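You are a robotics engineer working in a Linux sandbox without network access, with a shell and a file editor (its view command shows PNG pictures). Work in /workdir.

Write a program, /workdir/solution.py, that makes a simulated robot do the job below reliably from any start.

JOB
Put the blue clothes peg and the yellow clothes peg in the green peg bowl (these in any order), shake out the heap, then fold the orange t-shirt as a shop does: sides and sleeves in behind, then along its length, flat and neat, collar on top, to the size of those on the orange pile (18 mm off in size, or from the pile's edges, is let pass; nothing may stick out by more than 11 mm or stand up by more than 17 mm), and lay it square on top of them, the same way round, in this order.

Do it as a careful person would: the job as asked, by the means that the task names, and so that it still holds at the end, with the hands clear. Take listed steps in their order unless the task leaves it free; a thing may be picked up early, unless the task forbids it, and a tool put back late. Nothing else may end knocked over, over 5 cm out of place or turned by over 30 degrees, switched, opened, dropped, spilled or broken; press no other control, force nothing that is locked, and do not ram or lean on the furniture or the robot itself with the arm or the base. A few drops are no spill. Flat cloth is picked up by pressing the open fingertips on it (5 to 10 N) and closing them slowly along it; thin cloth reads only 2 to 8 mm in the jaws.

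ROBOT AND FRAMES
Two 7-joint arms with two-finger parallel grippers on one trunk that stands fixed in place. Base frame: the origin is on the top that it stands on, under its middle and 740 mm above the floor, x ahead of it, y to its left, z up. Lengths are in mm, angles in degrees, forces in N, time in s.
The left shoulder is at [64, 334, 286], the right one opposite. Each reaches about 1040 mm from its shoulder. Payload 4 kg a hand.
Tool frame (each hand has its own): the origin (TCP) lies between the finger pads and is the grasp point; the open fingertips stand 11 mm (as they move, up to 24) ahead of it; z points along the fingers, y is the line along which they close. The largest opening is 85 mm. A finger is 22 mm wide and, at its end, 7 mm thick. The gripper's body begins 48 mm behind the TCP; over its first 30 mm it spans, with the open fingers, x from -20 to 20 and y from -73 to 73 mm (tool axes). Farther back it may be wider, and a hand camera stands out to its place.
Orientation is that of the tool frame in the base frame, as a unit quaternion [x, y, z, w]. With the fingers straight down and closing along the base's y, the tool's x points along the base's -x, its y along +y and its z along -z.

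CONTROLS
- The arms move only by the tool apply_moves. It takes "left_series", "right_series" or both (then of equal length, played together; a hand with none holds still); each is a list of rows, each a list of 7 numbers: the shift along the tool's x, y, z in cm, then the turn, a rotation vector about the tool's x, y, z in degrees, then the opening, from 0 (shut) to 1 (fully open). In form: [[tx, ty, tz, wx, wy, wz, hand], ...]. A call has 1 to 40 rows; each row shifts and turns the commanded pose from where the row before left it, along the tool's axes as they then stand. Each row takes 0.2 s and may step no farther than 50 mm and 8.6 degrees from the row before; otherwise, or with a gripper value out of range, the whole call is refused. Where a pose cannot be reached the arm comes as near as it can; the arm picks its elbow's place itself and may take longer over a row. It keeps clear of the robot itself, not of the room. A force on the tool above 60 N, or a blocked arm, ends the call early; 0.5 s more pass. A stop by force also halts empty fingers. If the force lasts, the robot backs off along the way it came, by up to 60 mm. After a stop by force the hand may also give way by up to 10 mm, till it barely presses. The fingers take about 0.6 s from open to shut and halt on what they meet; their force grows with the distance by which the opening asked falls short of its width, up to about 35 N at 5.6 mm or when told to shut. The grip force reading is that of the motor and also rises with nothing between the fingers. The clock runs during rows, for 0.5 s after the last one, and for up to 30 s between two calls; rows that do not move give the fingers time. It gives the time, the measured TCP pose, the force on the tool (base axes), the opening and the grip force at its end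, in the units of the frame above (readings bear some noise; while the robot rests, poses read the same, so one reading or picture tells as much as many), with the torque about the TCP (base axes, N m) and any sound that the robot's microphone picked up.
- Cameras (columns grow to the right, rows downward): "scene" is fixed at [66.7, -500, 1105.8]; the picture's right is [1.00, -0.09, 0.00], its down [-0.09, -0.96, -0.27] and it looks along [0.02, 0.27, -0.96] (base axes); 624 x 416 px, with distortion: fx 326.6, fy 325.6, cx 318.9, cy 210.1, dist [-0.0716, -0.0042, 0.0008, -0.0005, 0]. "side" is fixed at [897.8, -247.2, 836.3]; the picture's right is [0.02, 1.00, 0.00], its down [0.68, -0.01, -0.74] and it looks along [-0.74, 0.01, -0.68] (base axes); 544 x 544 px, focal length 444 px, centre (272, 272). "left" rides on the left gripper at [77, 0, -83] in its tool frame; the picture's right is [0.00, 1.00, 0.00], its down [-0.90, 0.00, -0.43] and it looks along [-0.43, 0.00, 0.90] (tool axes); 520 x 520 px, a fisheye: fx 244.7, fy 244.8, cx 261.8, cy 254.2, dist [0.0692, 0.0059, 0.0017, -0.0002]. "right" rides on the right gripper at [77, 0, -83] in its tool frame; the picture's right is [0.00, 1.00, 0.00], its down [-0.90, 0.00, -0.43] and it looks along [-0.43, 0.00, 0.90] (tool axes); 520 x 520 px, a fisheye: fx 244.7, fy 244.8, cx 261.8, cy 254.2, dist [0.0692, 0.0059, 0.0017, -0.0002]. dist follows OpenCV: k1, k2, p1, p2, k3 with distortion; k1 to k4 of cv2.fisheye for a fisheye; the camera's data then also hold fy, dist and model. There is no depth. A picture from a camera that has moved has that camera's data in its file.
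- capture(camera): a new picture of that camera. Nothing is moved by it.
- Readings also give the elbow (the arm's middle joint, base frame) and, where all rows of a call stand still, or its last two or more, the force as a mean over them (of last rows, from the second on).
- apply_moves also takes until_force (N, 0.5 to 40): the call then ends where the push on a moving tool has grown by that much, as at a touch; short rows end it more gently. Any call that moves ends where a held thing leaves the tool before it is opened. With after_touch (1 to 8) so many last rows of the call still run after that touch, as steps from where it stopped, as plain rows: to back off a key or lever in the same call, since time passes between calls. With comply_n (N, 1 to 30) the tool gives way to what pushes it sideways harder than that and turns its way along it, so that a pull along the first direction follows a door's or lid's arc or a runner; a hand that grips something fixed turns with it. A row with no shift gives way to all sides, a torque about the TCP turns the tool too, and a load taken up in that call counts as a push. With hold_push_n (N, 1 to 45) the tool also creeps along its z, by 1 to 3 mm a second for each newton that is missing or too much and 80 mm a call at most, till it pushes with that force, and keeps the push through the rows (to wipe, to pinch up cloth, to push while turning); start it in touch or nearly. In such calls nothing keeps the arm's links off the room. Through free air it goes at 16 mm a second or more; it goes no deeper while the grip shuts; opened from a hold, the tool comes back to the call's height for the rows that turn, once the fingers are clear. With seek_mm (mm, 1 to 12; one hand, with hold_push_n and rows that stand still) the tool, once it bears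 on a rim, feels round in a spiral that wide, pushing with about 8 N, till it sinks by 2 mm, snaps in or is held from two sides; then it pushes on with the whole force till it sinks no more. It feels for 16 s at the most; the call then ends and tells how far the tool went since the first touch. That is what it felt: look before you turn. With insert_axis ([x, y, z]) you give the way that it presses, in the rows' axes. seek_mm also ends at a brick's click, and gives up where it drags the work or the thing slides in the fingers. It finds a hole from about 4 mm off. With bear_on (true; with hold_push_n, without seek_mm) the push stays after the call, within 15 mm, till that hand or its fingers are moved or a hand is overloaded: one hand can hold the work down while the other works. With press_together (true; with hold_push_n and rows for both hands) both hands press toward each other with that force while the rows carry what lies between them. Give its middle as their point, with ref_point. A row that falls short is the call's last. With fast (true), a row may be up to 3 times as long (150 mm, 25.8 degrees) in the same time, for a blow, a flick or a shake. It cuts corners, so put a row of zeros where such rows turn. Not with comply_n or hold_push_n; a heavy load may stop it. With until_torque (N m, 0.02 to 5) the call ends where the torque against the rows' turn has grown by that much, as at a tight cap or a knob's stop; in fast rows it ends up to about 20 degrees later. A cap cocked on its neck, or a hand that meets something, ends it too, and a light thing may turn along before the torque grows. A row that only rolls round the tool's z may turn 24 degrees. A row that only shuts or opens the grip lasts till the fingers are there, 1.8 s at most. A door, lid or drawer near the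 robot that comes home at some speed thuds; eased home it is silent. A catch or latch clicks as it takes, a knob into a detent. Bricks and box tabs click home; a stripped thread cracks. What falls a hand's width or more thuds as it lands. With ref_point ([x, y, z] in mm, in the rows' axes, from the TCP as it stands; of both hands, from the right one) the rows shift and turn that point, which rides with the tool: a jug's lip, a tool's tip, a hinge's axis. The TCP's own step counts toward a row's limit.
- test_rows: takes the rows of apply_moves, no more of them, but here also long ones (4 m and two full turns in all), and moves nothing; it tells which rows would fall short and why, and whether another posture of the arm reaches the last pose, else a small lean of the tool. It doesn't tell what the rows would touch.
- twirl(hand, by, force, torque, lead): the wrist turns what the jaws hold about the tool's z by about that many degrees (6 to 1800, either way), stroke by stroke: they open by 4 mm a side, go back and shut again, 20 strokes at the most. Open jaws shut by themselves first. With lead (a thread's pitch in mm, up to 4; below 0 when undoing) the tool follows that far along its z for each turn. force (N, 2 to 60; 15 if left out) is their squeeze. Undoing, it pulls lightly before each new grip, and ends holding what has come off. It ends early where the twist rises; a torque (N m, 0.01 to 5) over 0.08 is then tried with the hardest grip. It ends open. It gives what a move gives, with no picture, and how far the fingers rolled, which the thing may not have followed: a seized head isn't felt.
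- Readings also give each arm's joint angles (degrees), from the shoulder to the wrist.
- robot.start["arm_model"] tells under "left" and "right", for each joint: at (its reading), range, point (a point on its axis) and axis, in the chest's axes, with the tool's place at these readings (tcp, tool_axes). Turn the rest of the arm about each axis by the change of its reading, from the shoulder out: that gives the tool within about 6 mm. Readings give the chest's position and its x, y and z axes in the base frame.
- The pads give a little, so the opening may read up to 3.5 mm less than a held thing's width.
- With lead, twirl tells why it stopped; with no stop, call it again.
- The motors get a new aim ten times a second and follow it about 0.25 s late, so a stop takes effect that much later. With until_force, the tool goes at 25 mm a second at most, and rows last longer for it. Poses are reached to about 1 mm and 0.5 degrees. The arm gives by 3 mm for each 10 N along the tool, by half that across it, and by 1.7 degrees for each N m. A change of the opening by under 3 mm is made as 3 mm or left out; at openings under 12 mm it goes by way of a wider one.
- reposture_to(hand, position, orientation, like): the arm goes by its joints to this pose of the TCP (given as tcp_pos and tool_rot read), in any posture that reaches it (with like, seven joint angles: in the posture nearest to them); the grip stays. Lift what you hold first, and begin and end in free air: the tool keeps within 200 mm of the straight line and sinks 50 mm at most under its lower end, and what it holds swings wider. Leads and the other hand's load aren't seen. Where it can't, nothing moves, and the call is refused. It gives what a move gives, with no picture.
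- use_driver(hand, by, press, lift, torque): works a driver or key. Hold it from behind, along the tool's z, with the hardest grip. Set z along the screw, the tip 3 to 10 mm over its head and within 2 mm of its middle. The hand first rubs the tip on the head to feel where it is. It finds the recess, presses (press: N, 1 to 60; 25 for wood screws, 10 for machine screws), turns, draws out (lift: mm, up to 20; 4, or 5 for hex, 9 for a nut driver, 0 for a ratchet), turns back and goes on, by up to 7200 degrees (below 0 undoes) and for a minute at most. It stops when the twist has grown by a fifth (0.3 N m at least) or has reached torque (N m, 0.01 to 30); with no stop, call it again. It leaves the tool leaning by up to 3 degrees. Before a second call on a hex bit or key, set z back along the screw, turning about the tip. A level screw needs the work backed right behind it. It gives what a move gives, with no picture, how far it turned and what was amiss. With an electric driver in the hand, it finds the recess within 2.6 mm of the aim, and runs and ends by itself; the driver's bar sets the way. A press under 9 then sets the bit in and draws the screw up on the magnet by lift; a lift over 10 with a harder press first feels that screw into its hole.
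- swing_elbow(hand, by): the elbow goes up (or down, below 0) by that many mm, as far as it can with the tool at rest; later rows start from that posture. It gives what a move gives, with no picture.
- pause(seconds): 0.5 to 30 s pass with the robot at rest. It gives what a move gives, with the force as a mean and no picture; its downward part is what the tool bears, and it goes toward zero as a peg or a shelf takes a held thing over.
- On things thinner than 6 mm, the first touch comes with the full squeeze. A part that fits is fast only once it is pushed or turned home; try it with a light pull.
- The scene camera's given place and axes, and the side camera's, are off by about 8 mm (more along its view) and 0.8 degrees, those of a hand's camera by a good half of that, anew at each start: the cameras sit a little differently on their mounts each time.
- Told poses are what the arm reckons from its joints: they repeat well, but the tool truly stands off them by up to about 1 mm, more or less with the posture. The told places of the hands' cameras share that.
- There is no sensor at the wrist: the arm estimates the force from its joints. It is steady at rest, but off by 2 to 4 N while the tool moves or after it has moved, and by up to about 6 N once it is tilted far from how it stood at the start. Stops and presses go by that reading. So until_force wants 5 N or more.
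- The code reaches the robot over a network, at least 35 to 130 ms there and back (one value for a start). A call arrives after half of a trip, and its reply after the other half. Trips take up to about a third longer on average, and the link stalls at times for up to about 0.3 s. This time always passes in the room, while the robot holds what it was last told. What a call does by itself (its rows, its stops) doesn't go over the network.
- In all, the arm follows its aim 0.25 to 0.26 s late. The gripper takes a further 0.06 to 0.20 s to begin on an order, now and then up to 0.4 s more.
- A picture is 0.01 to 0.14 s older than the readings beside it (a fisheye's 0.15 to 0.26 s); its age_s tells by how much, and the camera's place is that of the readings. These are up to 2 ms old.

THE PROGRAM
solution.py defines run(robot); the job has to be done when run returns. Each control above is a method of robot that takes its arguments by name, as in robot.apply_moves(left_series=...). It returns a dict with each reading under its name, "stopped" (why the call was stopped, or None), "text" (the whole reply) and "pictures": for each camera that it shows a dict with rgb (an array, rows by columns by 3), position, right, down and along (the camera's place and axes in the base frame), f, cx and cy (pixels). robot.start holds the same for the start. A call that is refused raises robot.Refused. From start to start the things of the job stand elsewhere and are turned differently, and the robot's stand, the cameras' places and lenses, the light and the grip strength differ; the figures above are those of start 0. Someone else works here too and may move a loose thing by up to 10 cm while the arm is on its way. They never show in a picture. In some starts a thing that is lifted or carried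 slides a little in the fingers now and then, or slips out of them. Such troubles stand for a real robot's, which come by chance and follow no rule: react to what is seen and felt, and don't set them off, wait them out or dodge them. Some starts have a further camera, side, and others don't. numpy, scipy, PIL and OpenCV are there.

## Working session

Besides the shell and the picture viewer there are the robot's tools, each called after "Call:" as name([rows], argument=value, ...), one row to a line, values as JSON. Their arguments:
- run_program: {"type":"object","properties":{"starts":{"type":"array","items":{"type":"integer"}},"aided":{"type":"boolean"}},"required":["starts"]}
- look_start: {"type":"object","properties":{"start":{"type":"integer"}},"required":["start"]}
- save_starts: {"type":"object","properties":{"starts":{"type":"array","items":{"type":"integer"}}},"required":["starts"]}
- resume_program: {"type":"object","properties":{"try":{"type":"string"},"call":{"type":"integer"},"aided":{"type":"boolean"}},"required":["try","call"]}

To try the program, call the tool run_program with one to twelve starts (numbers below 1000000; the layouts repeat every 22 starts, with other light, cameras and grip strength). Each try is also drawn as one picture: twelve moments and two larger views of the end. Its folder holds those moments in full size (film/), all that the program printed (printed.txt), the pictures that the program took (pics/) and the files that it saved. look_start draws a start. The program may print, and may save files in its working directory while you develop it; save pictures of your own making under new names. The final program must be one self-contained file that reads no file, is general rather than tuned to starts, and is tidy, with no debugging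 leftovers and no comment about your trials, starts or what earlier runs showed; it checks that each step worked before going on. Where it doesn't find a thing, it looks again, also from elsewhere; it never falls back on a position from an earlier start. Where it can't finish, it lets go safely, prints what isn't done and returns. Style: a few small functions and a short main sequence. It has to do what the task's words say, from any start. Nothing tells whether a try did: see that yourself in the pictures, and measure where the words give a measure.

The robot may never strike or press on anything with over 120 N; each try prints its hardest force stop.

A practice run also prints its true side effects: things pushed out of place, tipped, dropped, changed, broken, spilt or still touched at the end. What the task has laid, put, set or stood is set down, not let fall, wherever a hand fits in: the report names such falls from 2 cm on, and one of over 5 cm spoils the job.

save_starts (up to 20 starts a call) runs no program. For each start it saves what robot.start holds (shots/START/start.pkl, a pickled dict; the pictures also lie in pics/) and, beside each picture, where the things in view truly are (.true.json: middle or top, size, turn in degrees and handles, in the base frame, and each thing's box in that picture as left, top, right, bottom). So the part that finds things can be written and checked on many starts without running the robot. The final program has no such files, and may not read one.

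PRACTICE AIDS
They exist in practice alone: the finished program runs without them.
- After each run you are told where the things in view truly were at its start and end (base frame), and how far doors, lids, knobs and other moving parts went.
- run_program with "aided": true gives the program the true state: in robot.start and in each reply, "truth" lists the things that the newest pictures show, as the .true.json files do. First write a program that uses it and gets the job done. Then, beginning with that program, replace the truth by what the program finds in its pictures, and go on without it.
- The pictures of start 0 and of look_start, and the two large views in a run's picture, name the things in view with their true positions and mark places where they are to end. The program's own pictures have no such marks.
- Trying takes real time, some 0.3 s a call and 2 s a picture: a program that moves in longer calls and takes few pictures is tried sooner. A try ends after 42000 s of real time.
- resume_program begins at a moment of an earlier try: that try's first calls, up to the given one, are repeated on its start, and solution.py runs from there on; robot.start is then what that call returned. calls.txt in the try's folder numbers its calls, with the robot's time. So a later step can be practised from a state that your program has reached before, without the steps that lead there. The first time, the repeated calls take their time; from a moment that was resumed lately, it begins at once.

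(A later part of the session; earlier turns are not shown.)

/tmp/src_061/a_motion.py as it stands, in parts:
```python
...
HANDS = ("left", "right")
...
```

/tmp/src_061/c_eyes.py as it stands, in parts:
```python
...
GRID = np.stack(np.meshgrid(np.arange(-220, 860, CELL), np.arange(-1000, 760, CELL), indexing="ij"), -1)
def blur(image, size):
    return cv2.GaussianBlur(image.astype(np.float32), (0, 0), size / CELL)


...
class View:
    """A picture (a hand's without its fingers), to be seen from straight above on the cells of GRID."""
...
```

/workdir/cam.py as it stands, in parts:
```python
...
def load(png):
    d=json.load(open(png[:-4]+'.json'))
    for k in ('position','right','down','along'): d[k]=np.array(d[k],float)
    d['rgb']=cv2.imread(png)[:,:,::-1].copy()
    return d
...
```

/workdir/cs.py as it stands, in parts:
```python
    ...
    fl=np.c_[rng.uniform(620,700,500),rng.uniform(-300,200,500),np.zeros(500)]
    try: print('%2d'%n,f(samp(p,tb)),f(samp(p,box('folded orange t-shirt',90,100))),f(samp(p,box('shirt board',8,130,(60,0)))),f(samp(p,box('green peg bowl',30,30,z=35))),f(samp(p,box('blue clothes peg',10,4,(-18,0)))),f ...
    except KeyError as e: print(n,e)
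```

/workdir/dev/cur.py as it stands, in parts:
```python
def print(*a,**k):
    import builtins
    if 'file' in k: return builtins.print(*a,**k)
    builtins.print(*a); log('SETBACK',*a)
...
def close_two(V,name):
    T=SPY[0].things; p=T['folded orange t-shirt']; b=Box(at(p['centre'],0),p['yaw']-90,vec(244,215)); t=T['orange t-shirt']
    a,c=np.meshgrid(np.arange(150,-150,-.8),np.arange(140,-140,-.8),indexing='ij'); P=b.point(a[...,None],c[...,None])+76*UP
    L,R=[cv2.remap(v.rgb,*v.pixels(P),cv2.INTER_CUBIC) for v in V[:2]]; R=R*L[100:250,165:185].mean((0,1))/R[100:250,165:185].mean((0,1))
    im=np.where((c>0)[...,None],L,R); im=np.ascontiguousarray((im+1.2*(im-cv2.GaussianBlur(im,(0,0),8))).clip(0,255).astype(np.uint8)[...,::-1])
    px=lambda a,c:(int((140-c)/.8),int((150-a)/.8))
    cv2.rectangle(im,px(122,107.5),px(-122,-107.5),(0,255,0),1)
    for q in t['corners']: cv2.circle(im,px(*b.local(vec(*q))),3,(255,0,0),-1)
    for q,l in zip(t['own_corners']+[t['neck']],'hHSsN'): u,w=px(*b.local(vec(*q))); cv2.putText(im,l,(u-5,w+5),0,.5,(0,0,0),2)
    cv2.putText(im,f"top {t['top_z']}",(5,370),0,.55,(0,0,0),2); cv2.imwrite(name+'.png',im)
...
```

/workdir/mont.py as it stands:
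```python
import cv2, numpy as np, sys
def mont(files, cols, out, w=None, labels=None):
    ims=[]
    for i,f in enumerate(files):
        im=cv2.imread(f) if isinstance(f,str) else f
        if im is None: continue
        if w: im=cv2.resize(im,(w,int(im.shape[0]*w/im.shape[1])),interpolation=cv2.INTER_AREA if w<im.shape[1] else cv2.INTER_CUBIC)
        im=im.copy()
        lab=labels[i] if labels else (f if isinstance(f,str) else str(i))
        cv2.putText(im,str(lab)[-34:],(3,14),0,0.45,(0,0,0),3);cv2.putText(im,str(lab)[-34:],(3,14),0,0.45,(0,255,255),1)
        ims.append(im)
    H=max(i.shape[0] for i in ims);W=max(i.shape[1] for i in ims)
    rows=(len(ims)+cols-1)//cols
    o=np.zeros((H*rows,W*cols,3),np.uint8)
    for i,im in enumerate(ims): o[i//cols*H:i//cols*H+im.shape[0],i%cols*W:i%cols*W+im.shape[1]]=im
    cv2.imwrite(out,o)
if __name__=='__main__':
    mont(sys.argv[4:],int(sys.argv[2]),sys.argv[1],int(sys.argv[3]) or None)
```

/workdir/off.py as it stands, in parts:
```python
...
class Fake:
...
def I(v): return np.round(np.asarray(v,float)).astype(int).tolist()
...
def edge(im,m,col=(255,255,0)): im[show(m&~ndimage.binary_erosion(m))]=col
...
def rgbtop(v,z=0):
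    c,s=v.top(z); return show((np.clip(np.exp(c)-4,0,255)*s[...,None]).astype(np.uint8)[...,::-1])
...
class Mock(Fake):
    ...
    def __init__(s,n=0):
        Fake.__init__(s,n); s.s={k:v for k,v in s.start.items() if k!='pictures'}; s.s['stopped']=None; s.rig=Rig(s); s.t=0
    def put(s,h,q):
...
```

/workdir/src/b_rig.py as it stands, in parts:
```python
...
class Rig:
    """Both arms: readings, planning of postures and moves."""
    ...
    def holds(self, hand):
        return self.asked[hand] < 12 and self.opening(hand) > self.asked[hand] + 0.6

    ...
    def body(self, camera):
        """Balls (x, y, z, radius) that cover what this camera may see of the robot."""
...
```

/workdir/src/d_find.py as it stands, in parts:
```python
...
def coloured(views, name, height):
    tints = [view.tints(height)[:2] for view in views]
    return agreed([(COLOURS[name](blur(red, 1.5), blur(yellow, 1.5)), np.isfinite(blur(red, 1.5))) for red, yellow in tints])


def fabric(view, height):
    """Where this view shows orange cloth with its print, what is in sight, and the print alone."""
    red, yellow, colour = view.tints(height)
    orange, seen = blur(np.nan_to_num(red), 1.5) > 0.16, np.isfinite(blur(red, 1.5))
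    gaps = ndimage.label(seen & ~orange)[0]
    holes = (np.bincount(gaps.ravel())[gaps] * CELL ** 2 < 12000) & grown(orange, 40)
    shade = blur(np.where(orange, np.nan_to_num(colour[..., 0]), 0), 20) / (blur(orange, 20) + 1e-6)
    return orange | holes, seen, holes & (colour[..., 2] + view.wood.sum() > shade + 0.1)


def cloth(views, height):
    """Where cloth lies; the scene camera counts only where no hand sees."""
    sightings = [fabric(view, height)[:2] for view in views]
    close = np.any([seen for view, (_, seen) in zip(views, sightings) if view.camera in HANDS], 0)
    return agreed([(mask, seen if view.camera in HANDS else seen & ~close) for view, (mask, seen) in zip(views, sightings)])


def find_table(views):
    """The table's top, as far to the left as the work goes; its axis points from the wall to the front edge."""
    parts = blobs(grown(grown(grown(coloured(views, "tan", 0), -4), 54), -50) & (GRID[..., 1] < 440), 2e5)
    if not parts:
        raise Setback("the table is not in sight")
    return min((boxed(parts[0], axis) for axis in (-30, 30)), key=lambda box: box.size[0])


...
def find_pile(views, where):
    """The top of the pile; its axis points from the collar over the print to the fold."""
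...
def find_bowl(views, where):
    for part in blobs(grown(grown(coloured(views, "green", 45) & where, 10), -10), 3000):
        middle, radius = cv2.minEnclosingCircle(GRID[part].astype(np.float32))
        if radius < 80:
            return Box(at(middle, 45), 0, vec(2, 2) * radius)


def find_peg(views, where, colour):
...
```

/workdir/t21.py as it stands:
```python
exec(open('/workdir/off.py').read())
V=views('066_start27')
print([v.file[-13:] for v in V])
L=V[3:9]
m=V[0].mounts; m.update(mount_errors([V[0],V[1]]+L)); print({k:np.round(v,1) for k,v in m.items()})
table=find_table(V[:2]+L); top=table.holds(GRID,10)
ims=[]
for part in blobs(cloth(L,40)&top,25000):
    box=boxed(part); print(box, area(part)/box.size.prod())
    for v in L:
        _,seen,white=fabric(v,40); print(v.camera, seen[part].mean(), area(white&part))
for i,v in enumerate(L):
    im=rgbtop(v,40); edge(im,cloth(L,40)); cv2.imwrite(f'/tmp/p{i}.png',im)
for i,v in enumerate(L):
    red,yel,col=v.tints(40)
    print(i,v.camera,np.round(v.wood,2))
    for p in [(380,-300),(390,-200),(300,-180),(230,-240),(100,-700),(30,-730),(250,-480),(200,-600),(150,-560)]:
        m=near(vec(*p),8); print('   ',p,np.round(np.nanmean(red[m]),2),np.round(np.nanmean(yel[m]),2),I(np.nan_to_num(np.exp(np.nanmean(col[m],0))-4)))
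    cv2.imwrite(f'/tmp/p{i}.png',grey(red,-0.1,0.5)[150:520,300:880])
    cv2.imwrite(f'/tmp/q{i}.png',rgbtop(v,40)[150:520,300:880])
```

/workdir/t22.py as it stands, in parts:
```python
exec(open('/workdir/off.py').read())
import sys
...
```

View /workdir/pics/t.png

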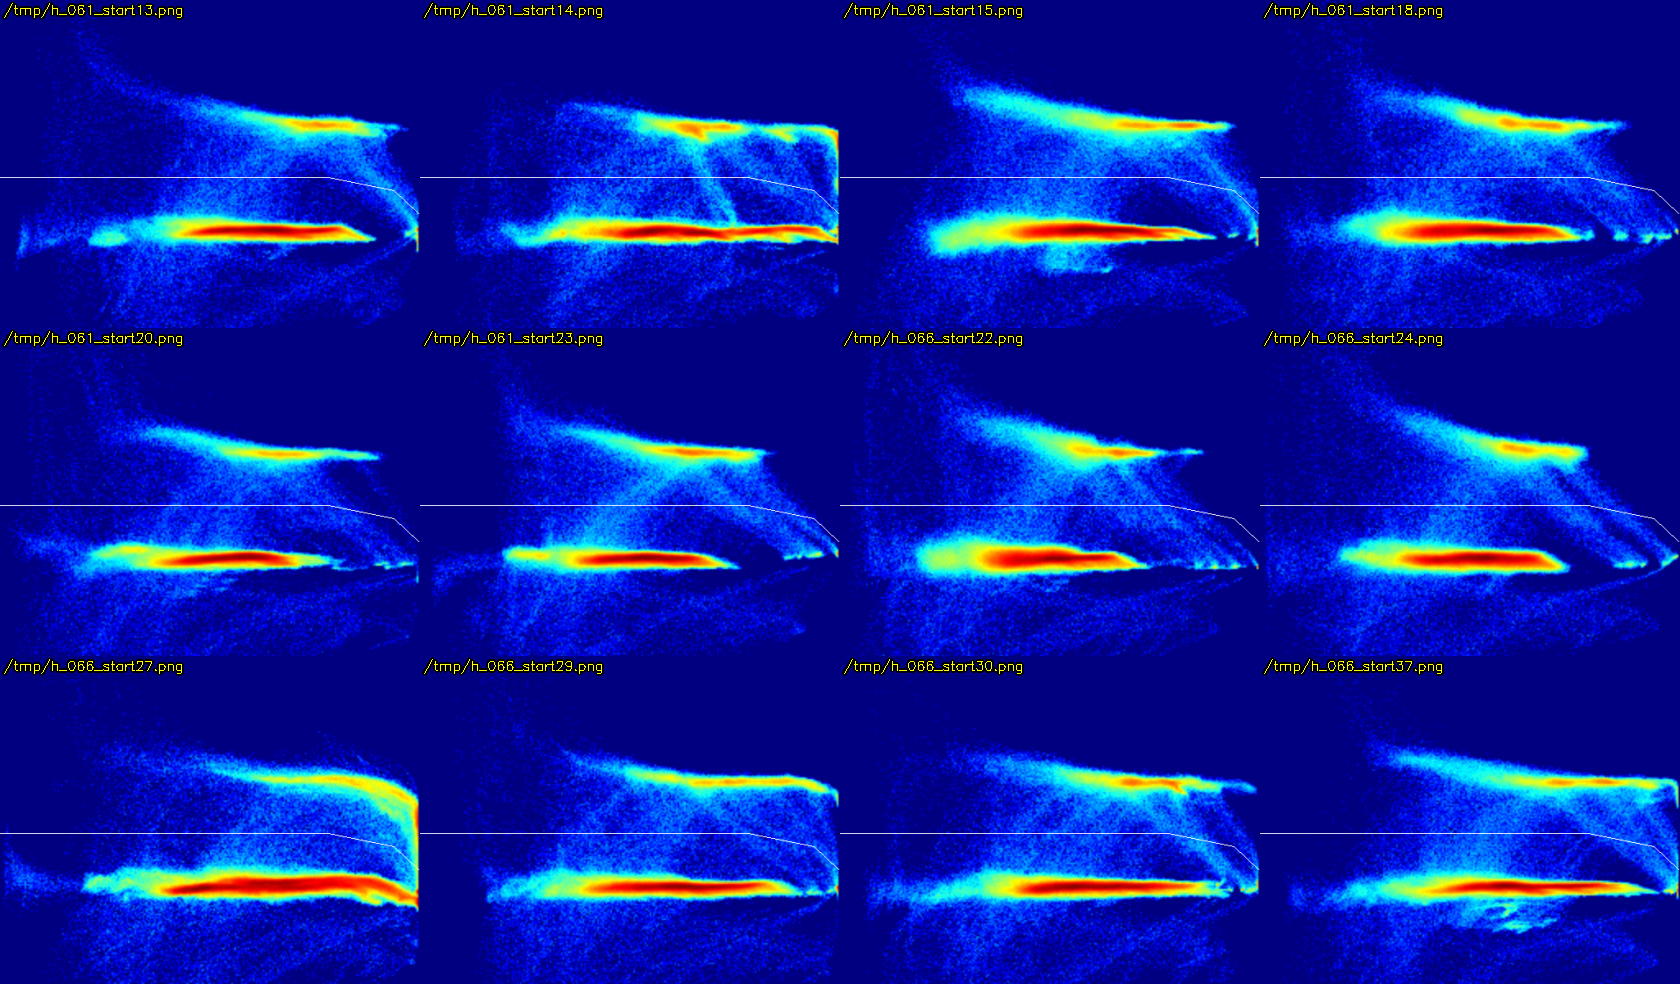

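```bash
cd /workdir && python3 - <<'EOF'
import re
p='src/d_find.py'; s=open(p).read()
s=s.replace('''    orange, seen = blur(np.nan_to_num(red), 1.5) > 0.16, np.isfinite(blur(red, 1.5))
''','''    washed_out = np.interp(np.exp(colour[..., 0]), [204, 244, 259], [0, 0.04, 0.115])
    orange, seen = blur(np.nan_to_num(red + washed_out), 1.5) > 0.16, np.isfinite(blur(red, 1.5))
''')
open(p,'w').write(s)
EOF
./py t21.py 2>/dev/null | head -10; ls shots | tr '\n' ' '
```

```text
['/000_left.png', '000_right.png', '000_scene.png', '/006_left.png', '007_right.png', '008_scene.png', '/013_left.png', '014_right.png', '015_scene.png', '/020_left.png', '021_right.png', '022_scene.png', '/027_left.png', '028_right.png', '029_scene.png']
{'left': array([ 2.4,  3.1, -8.2,  0.3, -0.3,  0.4]), 'right': array([-2.1, -1. ,  2.9, -0.2,  0. ,  0.3]), 'scene': array([ 0.9,  3.4, -2.2, -0.1, -0.7,  0.1]), 'side': array([0., 0., 0., 0., 0., 0.])}
Box(middle=array([ 297.99996948, -239.99998474,    0.        ]), axis=0.0, size=array([237.99996948, 213.99996948])) 0.9089769209608319
left 0.708570934853983 2748.0
right 0.1698634871263176 400.0
scene 0.8983065491619147 3572.0
left 1.0 4544.0
right 1.0 3964.0
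scene 0.0 0.0
Box(middle=array([  48.3380394, -755.1149292,    0.       ]), axis=17.612581253051758, size=array([183.8802948 , 222.24732971])) 0.7165700547682782
0 1 10 11 12 13 14 15 16 17 18 19 2 20 21 22 23 3 4 44 5 6 7 8 9 
```

Call:
save_starts(starts=[100,101,102,103,104,105,106,107,108,109,110,111,112,113,114,115,116,117,118,119])

```text
shots/100: start.pkl, pics/000_scene.true.json, pics/000_right.true.json, pics/000_left.true.json, pics/000_side.true.json
shots/101: start.pkl, pics/000_scene.true.json, pics/000_right.true.json, pics/000_left.true.json, pics/000_side.true.json
shots/102: start.pkl, pics/000_scene.true.json, pics/000_right.true.json, pics/000_left.true.json, pics/000_side.true.json
shots/103: start.pkl, pics/000_scene.true.json, pics/000_right.true.json, pics/000_left.true.json, pics/000_side.true.json
shots/104: start.pkl, pics/000_scene.true.json, pics/000_right.true.json, pics/000_left.true.json, pics/000_side.true.json
shots/105: start.pkl, pics/000_scene.true.json, pics/000_right.true.json, pics/000_left.true.json, pics/000_side.true.json
shots/106: start.pkl, pics/000_scene.true.json, pics/000_right.true.json, pics/000_left.true.json, pics/000_side.true.json
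shots/107: start.pkl, pics/000_scene.true.json, pics/000_right.true.json, pics/000_left.true.json, pics/000_side.true.json
shots/108: start.pkl, pics/000_scene.true.json, pics/000_right.true.json, pics/000_left.true.json, pics/000_side.true.json
shots/109: start.pkl, pics/000_scene.true.json, pics/000_right.true.json, pics/000_left.true.json, pics/000_side.true.json
shots/110: start.pkl, pics/000_scene.true.json, pics/000_right.true.json, pics/000_left.true.json, pics/000_side.true.json
shots/111: start.pkl, pics/000_scene.true.json, pics/000_right.true.json, pics/000_left.true.json, pics/000_side.true.json
shots/112: start.pkl, pics/000_scene.true.json, pics/000_right.true.json, pics/000_left.true.json, pics/000_side.true.json
shots/113: start.pkl, pics/000_scene.true.json, pics/000_right.true.json, pics/000_left.true.json, pics/000_side.true.json
shots/114: start.pkl, pics/000_scene.true.json, pics/000_right.true.json, pics/000_left.true.json, pics/000_side.true.json
shots/115: start.pkl, pics/000_scene.true.json, pics/000_right.true.json, pics/000_left.true.json, pics/000_side.true.json
shots/116: start.pkl, pics/000_scene.true.json, pics/000_right.true.json, pics/000_left.true.json, pics/000_side.true.json
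shots/117: start.pkl, pics/000_scene.true.json, pics/000_right.true.json, pics/000_left.true.json, pics/000_side.true.json
shots/118: start.pkl, pics/000_scene.true.json, pics/000_right.true.json, pics/000_left.true.json, pics/000_side.true.json
shots/119: start.pkl, pics/000_scene.true.json, pics/000_right.true.json, pics/000_left.true.json, pics/000_side.true.json
```

Call:
save_starts(starts=[120,121,122,123,124,125,126,127,128,129,130,131,132,133,134,135,136,137,138,139])

```text
shots/120: start.pkl, pics/000_scene.true.json, pics/000_right.true.json, pics/000_left.true.json, pics/000_side.true.json
shots/121: start.pkl, pics/000_scene.true.json, pics/000_right.true.json, pics/000_left.true.json, pics/000_side.true.json
shots/122: start.pkl, pics/000_scene.true.json, pics/000_right.true.json, pics/000_left.true.json, pics/000_side.true.json
shots/123: start.pkl, pics/000_scene.true.json, pics/000_right.true.json, pics/000_left.true.json, pics/000_side.true.json
shots/124: start.pkl, pics/000_scene.true.json, pics/000_right.true.json, pics/000_left.true.json, pics/000_side.true.json
shots/125: start.pkl, pics/000_scene.true.json, pics/000_right.true.json, pics/000_left.true.json, pics/000_side.true.json
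shots/126: start.pkl, pics/000_scene.true.json, pics/000_right.true.json, pics/000_left.true.json, pics/000_side.true.json
shots/127: start.pkl, pics/000_scene.true.json, pics/000_right.true.json, pics/000_left.true.json, pics/000_side.true.json
shots/128: start.pkl, pics/000_scene.true.json, pics/000_right.true.json, pics/000_left.true.json, pics/000_side.true.json
shots/129: start.pkl, pics/000_scene.true.json, pics/000_right.true.json, pics/000_left.true.json, pics/000_side.true.json
shots/130: start.pkl, pics/000_scene.true.json, pics/000_right.true.json, pics/000_left.true.json, pics/000_side.true.json
shots/131: start.pkl, pics/000_scene.true.json, pics/000_right.true.json, pics/000_left.true.json, pics/000_side.true.json
shots/132: start.pkl, pics/000_scene.true.json, pics/000_right.true.json, pics/000_left.true.json, pics/000_side.true.json
shots/133: start.pkl, pics/000_scene.true.json, pics/000_right.true.json, pics/000_left.true.json, pics/000_side.true.json
shots/134: start.pkl, pics/000_scene.true.json, pics/000_right.true.json, pics/000_left.true.json, pics/000_side.true.json
shots/135: start.pkl, pics/000_scene.true.json, pics/000_right.true.json, pics/000_left.true.json, pics/000_side.true.json
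shots/136: start.pkl, pics/000_scene.true.json, pics/000_right.true.json, pics/000_left.true.json, pics/000_side.true.json
shots/137: start.pkl, pics/000_scene.true.json, pics/000_right.true.json, pics/000_left.true.json, pics/000_side.true.json
shots/138: start.pkl, pics/000_scene.true.json, pics/000_right.true.json, pics/000_left.true.json, pics/000_side.true.json
shots/139: start.pkl, pics/000_scene.true.json, pics/000_right.true.json, pics/000_left.true.json, pics/000_side.true.json
```

```bash
cd /workdir && cat > t23.py <<'EOF'
exec(open('/workdir/off.py').read())
import sys
for n in range(100,140):
    r=Fake(n); rig=Rig(r); m={c:np.zeros(6) for c in HANDS+('scene',)}
    V=[View(r.start['pictures'][c],c,m,rig.body(c)) for c in m]
    T={}
    for f in glob.glob(f'shots/{n}/pics/*.true.json'):
        d=json.load(open(f))
        for t in (d if isinstance(d,list) else d['things']): T[t['name']]=t
    try: tb=find_table(V)
    except Setback as e: print(n,e); continue
    top=tb.holds(GRID,10); out=[n,I(tb.size),I(tb.axis)]
    def err(b,name): return None if b is None else I(b.middle[:2]-T[name]['centre'][:2]) if name in T else '?'
    p=find_pile(V,top); out+=['pile',err(p,'folded orange t-shirt'),'bowl',err(find_bowl(V,top),'green peg bowl'),[err(find_bowl([v],top),'green peg bowl') for v in V]]
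    for c in ('blue','yellow'): out+=[c,err(find_peg(V[:2],top,c),c+' clothes peg')]
    print(*out)
    im=rgbtop(V[2],20)
    for v in V[:2]:
        t=rgbtop(v,20); im[t.any(2)]=t[t.any(2)]
    edge(im,cloth(V,20)); edge(im,coloured(V,'green',45),(0,0,255)); cv2.imwrite(f'/tmp/g_{n}.png',im[120:520,150:860])
EOF
rm -f /tmp/g_*; ./py t23.py 2>&1 | cut -c1-200; python3 mont.py pics/t.png 7 280 /tmp/g_*
```

```text
100 [866, 1186] 0 pile [8, 6] bowl [-7, 9] [[5, 0], None, [-21, 22]] blue [4, -1] yellow [4, -2]
101 [768, 1228] 0 pile [2, 9] bowl [-1, 5] [[-6, 3], None, [4, 6]] blue [-2, -5] yellow [-5, -3]
102 [874, 1240] 0 pile None bowl [18, 10] [[18, -5], None, [19, 11]] blue [13, -6] yellow [8, -5]
103 [820, 1276] 45 pile [2, 11] bowl [1, 1] [[19, 3], None, [2, 1]] blue [3, 3] yellow [1, 3]
104 [914, 1222] 0 pile None bowl [-2, -19] [None, None, [-2, -20]] blue [-3, 8] yellow [-5, 7]
105 [802, 1176] 0 pile [8, 7] bowl [0, -3] [[0, -3], None, [21, 25]] blue [2, 5] yellow [4, 6]
106 [872, 1246] 0 pile [3, 2] bowl [-4, -5] [[-3, -1], None, [-5, -8]] blue [-2, -5] yellow [-2, -5]
107 [775, 1283] -1 pile None bowl [1, 5] [[-5, 1], None, [4, 6]] blue [-5, 2] yellow [-3, 3]
108 [856, 1351] -3 pile [10, 7] bowl [13, 4] [[2, 3], None, [20, 4]] blue [2, 1] yellow [4, 2]
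109 [800, 1196] 0 pile None bowl [1, -5] [[3, 9], None, [0, -13]] blue [7, 10] yellow [8, 5]
110 [876, 1254] 0 pile None bowl [-10, -3] [[1, 0], None, [-11, -3]] blue [3, -2] yellow [4, -2]
111 [728, 1192] 0 pile None bowl [-1, 1] [[-6, 2], None, [5, 1]] blue [-3, -2] yellow [-3, -1]
112 [874, 1284] 0 pile [4, 8] bowl [2, 15] [[3, 4], None, [1, 21]] blue [-1, 1] yellow [-2, 1]
113 [872, 1296] 0 pile None bowl [-14, -1] [[-15, 0], None, [3, -5]] blue [-7, 15] yellow [3, 5]
114 [914, 1196] 0 pile None bowl [-6, -5] [None, None, [-6, -5]] blue [1, 3] yellow [-1, 2]
115 [796, 1458] -8 pile None bowl [0, -5] [None, [8, -3], [7, -11]] blue None yellow [-1, -1]
116 [868, 1240] 0 pile None bowl [-6, 2] [[-9, -1], None, [-4, 3]] blue [-7, -3] yellow [-6, -3]
117 [872, 1196] 0 pile [-4, 8] bowl [-8, -12] [[-6, 0], None, [-9, -14]] blue [-4, -3] yellow [-3, -3]
118 [796, 1242] 0 pile None bowl [-12, 2] [[3, 7], None, [-24, -2]] blue [3, 4] yellow [4, 4]
119 [792, 1190] 0 pile None bowl [12, 26] [None, None, [12, 26]] blue [-5, -2] yellow [-6, -3]
120 [954, 1300] 0 pile [7, 10] bowl [7, -4] [[0, -1], None, [16, -8]] blue [-2, 7] yellow [-1, 6]
121 [752, 1328] 0 pile None bowl [3, 8] [[-3, 1], None, [10, 15]] blue [-2, 0] yellow [-1, 0]
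122 [788, 1188] 0 pile [3, 11] bowl [-3, 6] [[-4, 7], None, [14, 7]] blue [-4, 6] yellow [-2, 1]
123 [874, 1242] 0 pile [-1, 15] bowl [-8, 19] [[-11, 7], None, [-6, 22]] blue [-9, 4] yellow [-8, 5]
124 [872, 1268] 0 pile None bowl [-1, -29] [[1, 4], None, [0, -29]] blue [-4, 3] yellow [-4, 2]
125 [814, 1273] 46 pile [-2, 12] bowl [-6, 2] [None, None, [-6, 2]] blue [2, -2] yellow [0, 0]
126 [718, 1198] 0 pile None bowl [-9, 0] [[-6, 1], None, [-16, -1]] blue [-6, -2] yellow [-5, -4]
127 [906, 1206] 0 pile None bowl [-26, -7] [[2, 2], None, [-26, -7]] blue [-9, 2] yellow [-8, 3]
128 [868, 1240] 0 pile [6, 7] bowl [-1, 0] [[0, 3], [15, -22], [-2, -2]] blue [-1, -4] yellow [0, 0]
129 [908, 1286] 0 pile None bowl [-14, 12] [None, None, [-14, 12]] blue [-2, 1] yellow [3, 1]
130 [858, 1320] 0 pile None bowl [6, 5] [[2, -1], None, [13, 13]] blue [1, -3] yellow [1, -1]
131 [870, 1184] 0 pile None bowl [1, 2] [[1, -1], None, [-1, 6]] blue [0, -2] yellow [-2, -4]
132 [872, 1262] 0 pile None bowl [-1, -11] [[-10, 3], None, [4, -21]] blue [-10, 2] yellow [-9, 1]
133 [852, 1192] 0 pile [8, 6] bowl [2, 10] [[2, -1], None, [2, 10]] blue [3, -5] yellow [3, -5]
134 [950, 1288] 0 pile None bowl [1, -1] [[-1, -5], None, [3, 5]] blue [-2, -8] yellow [-2, -9]
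135 [875, 1262] 0 pile [8, 14] bowl [-2, 11] [[2, 2], None, [-5, 18]] blue [1, 1] yellow [1, 3]
136 [813, 1224] -5 pile [3, 2] bowl [2, 9] [[-6, -3], None, [7, 14]] blue [-5, -7] yellow [-5, -3]
137 [910, 1328] 0 pile None bowl [0, 9] [[-2, -1], None, [-1, 13]] blue [-1, -3] yellow [-1, -3]
138 [786, 1236] 0 pile None bowl [0, 10] [[-2, 8], None, [9, 12]] blue [-2, 6] yellow [0, 6]
139 [876, 1212] 0 pile [3, 5] bowl [4, -14] [[-1, 3], None, [6, -20]] blue [0, 1] yellow [0, 1]
```

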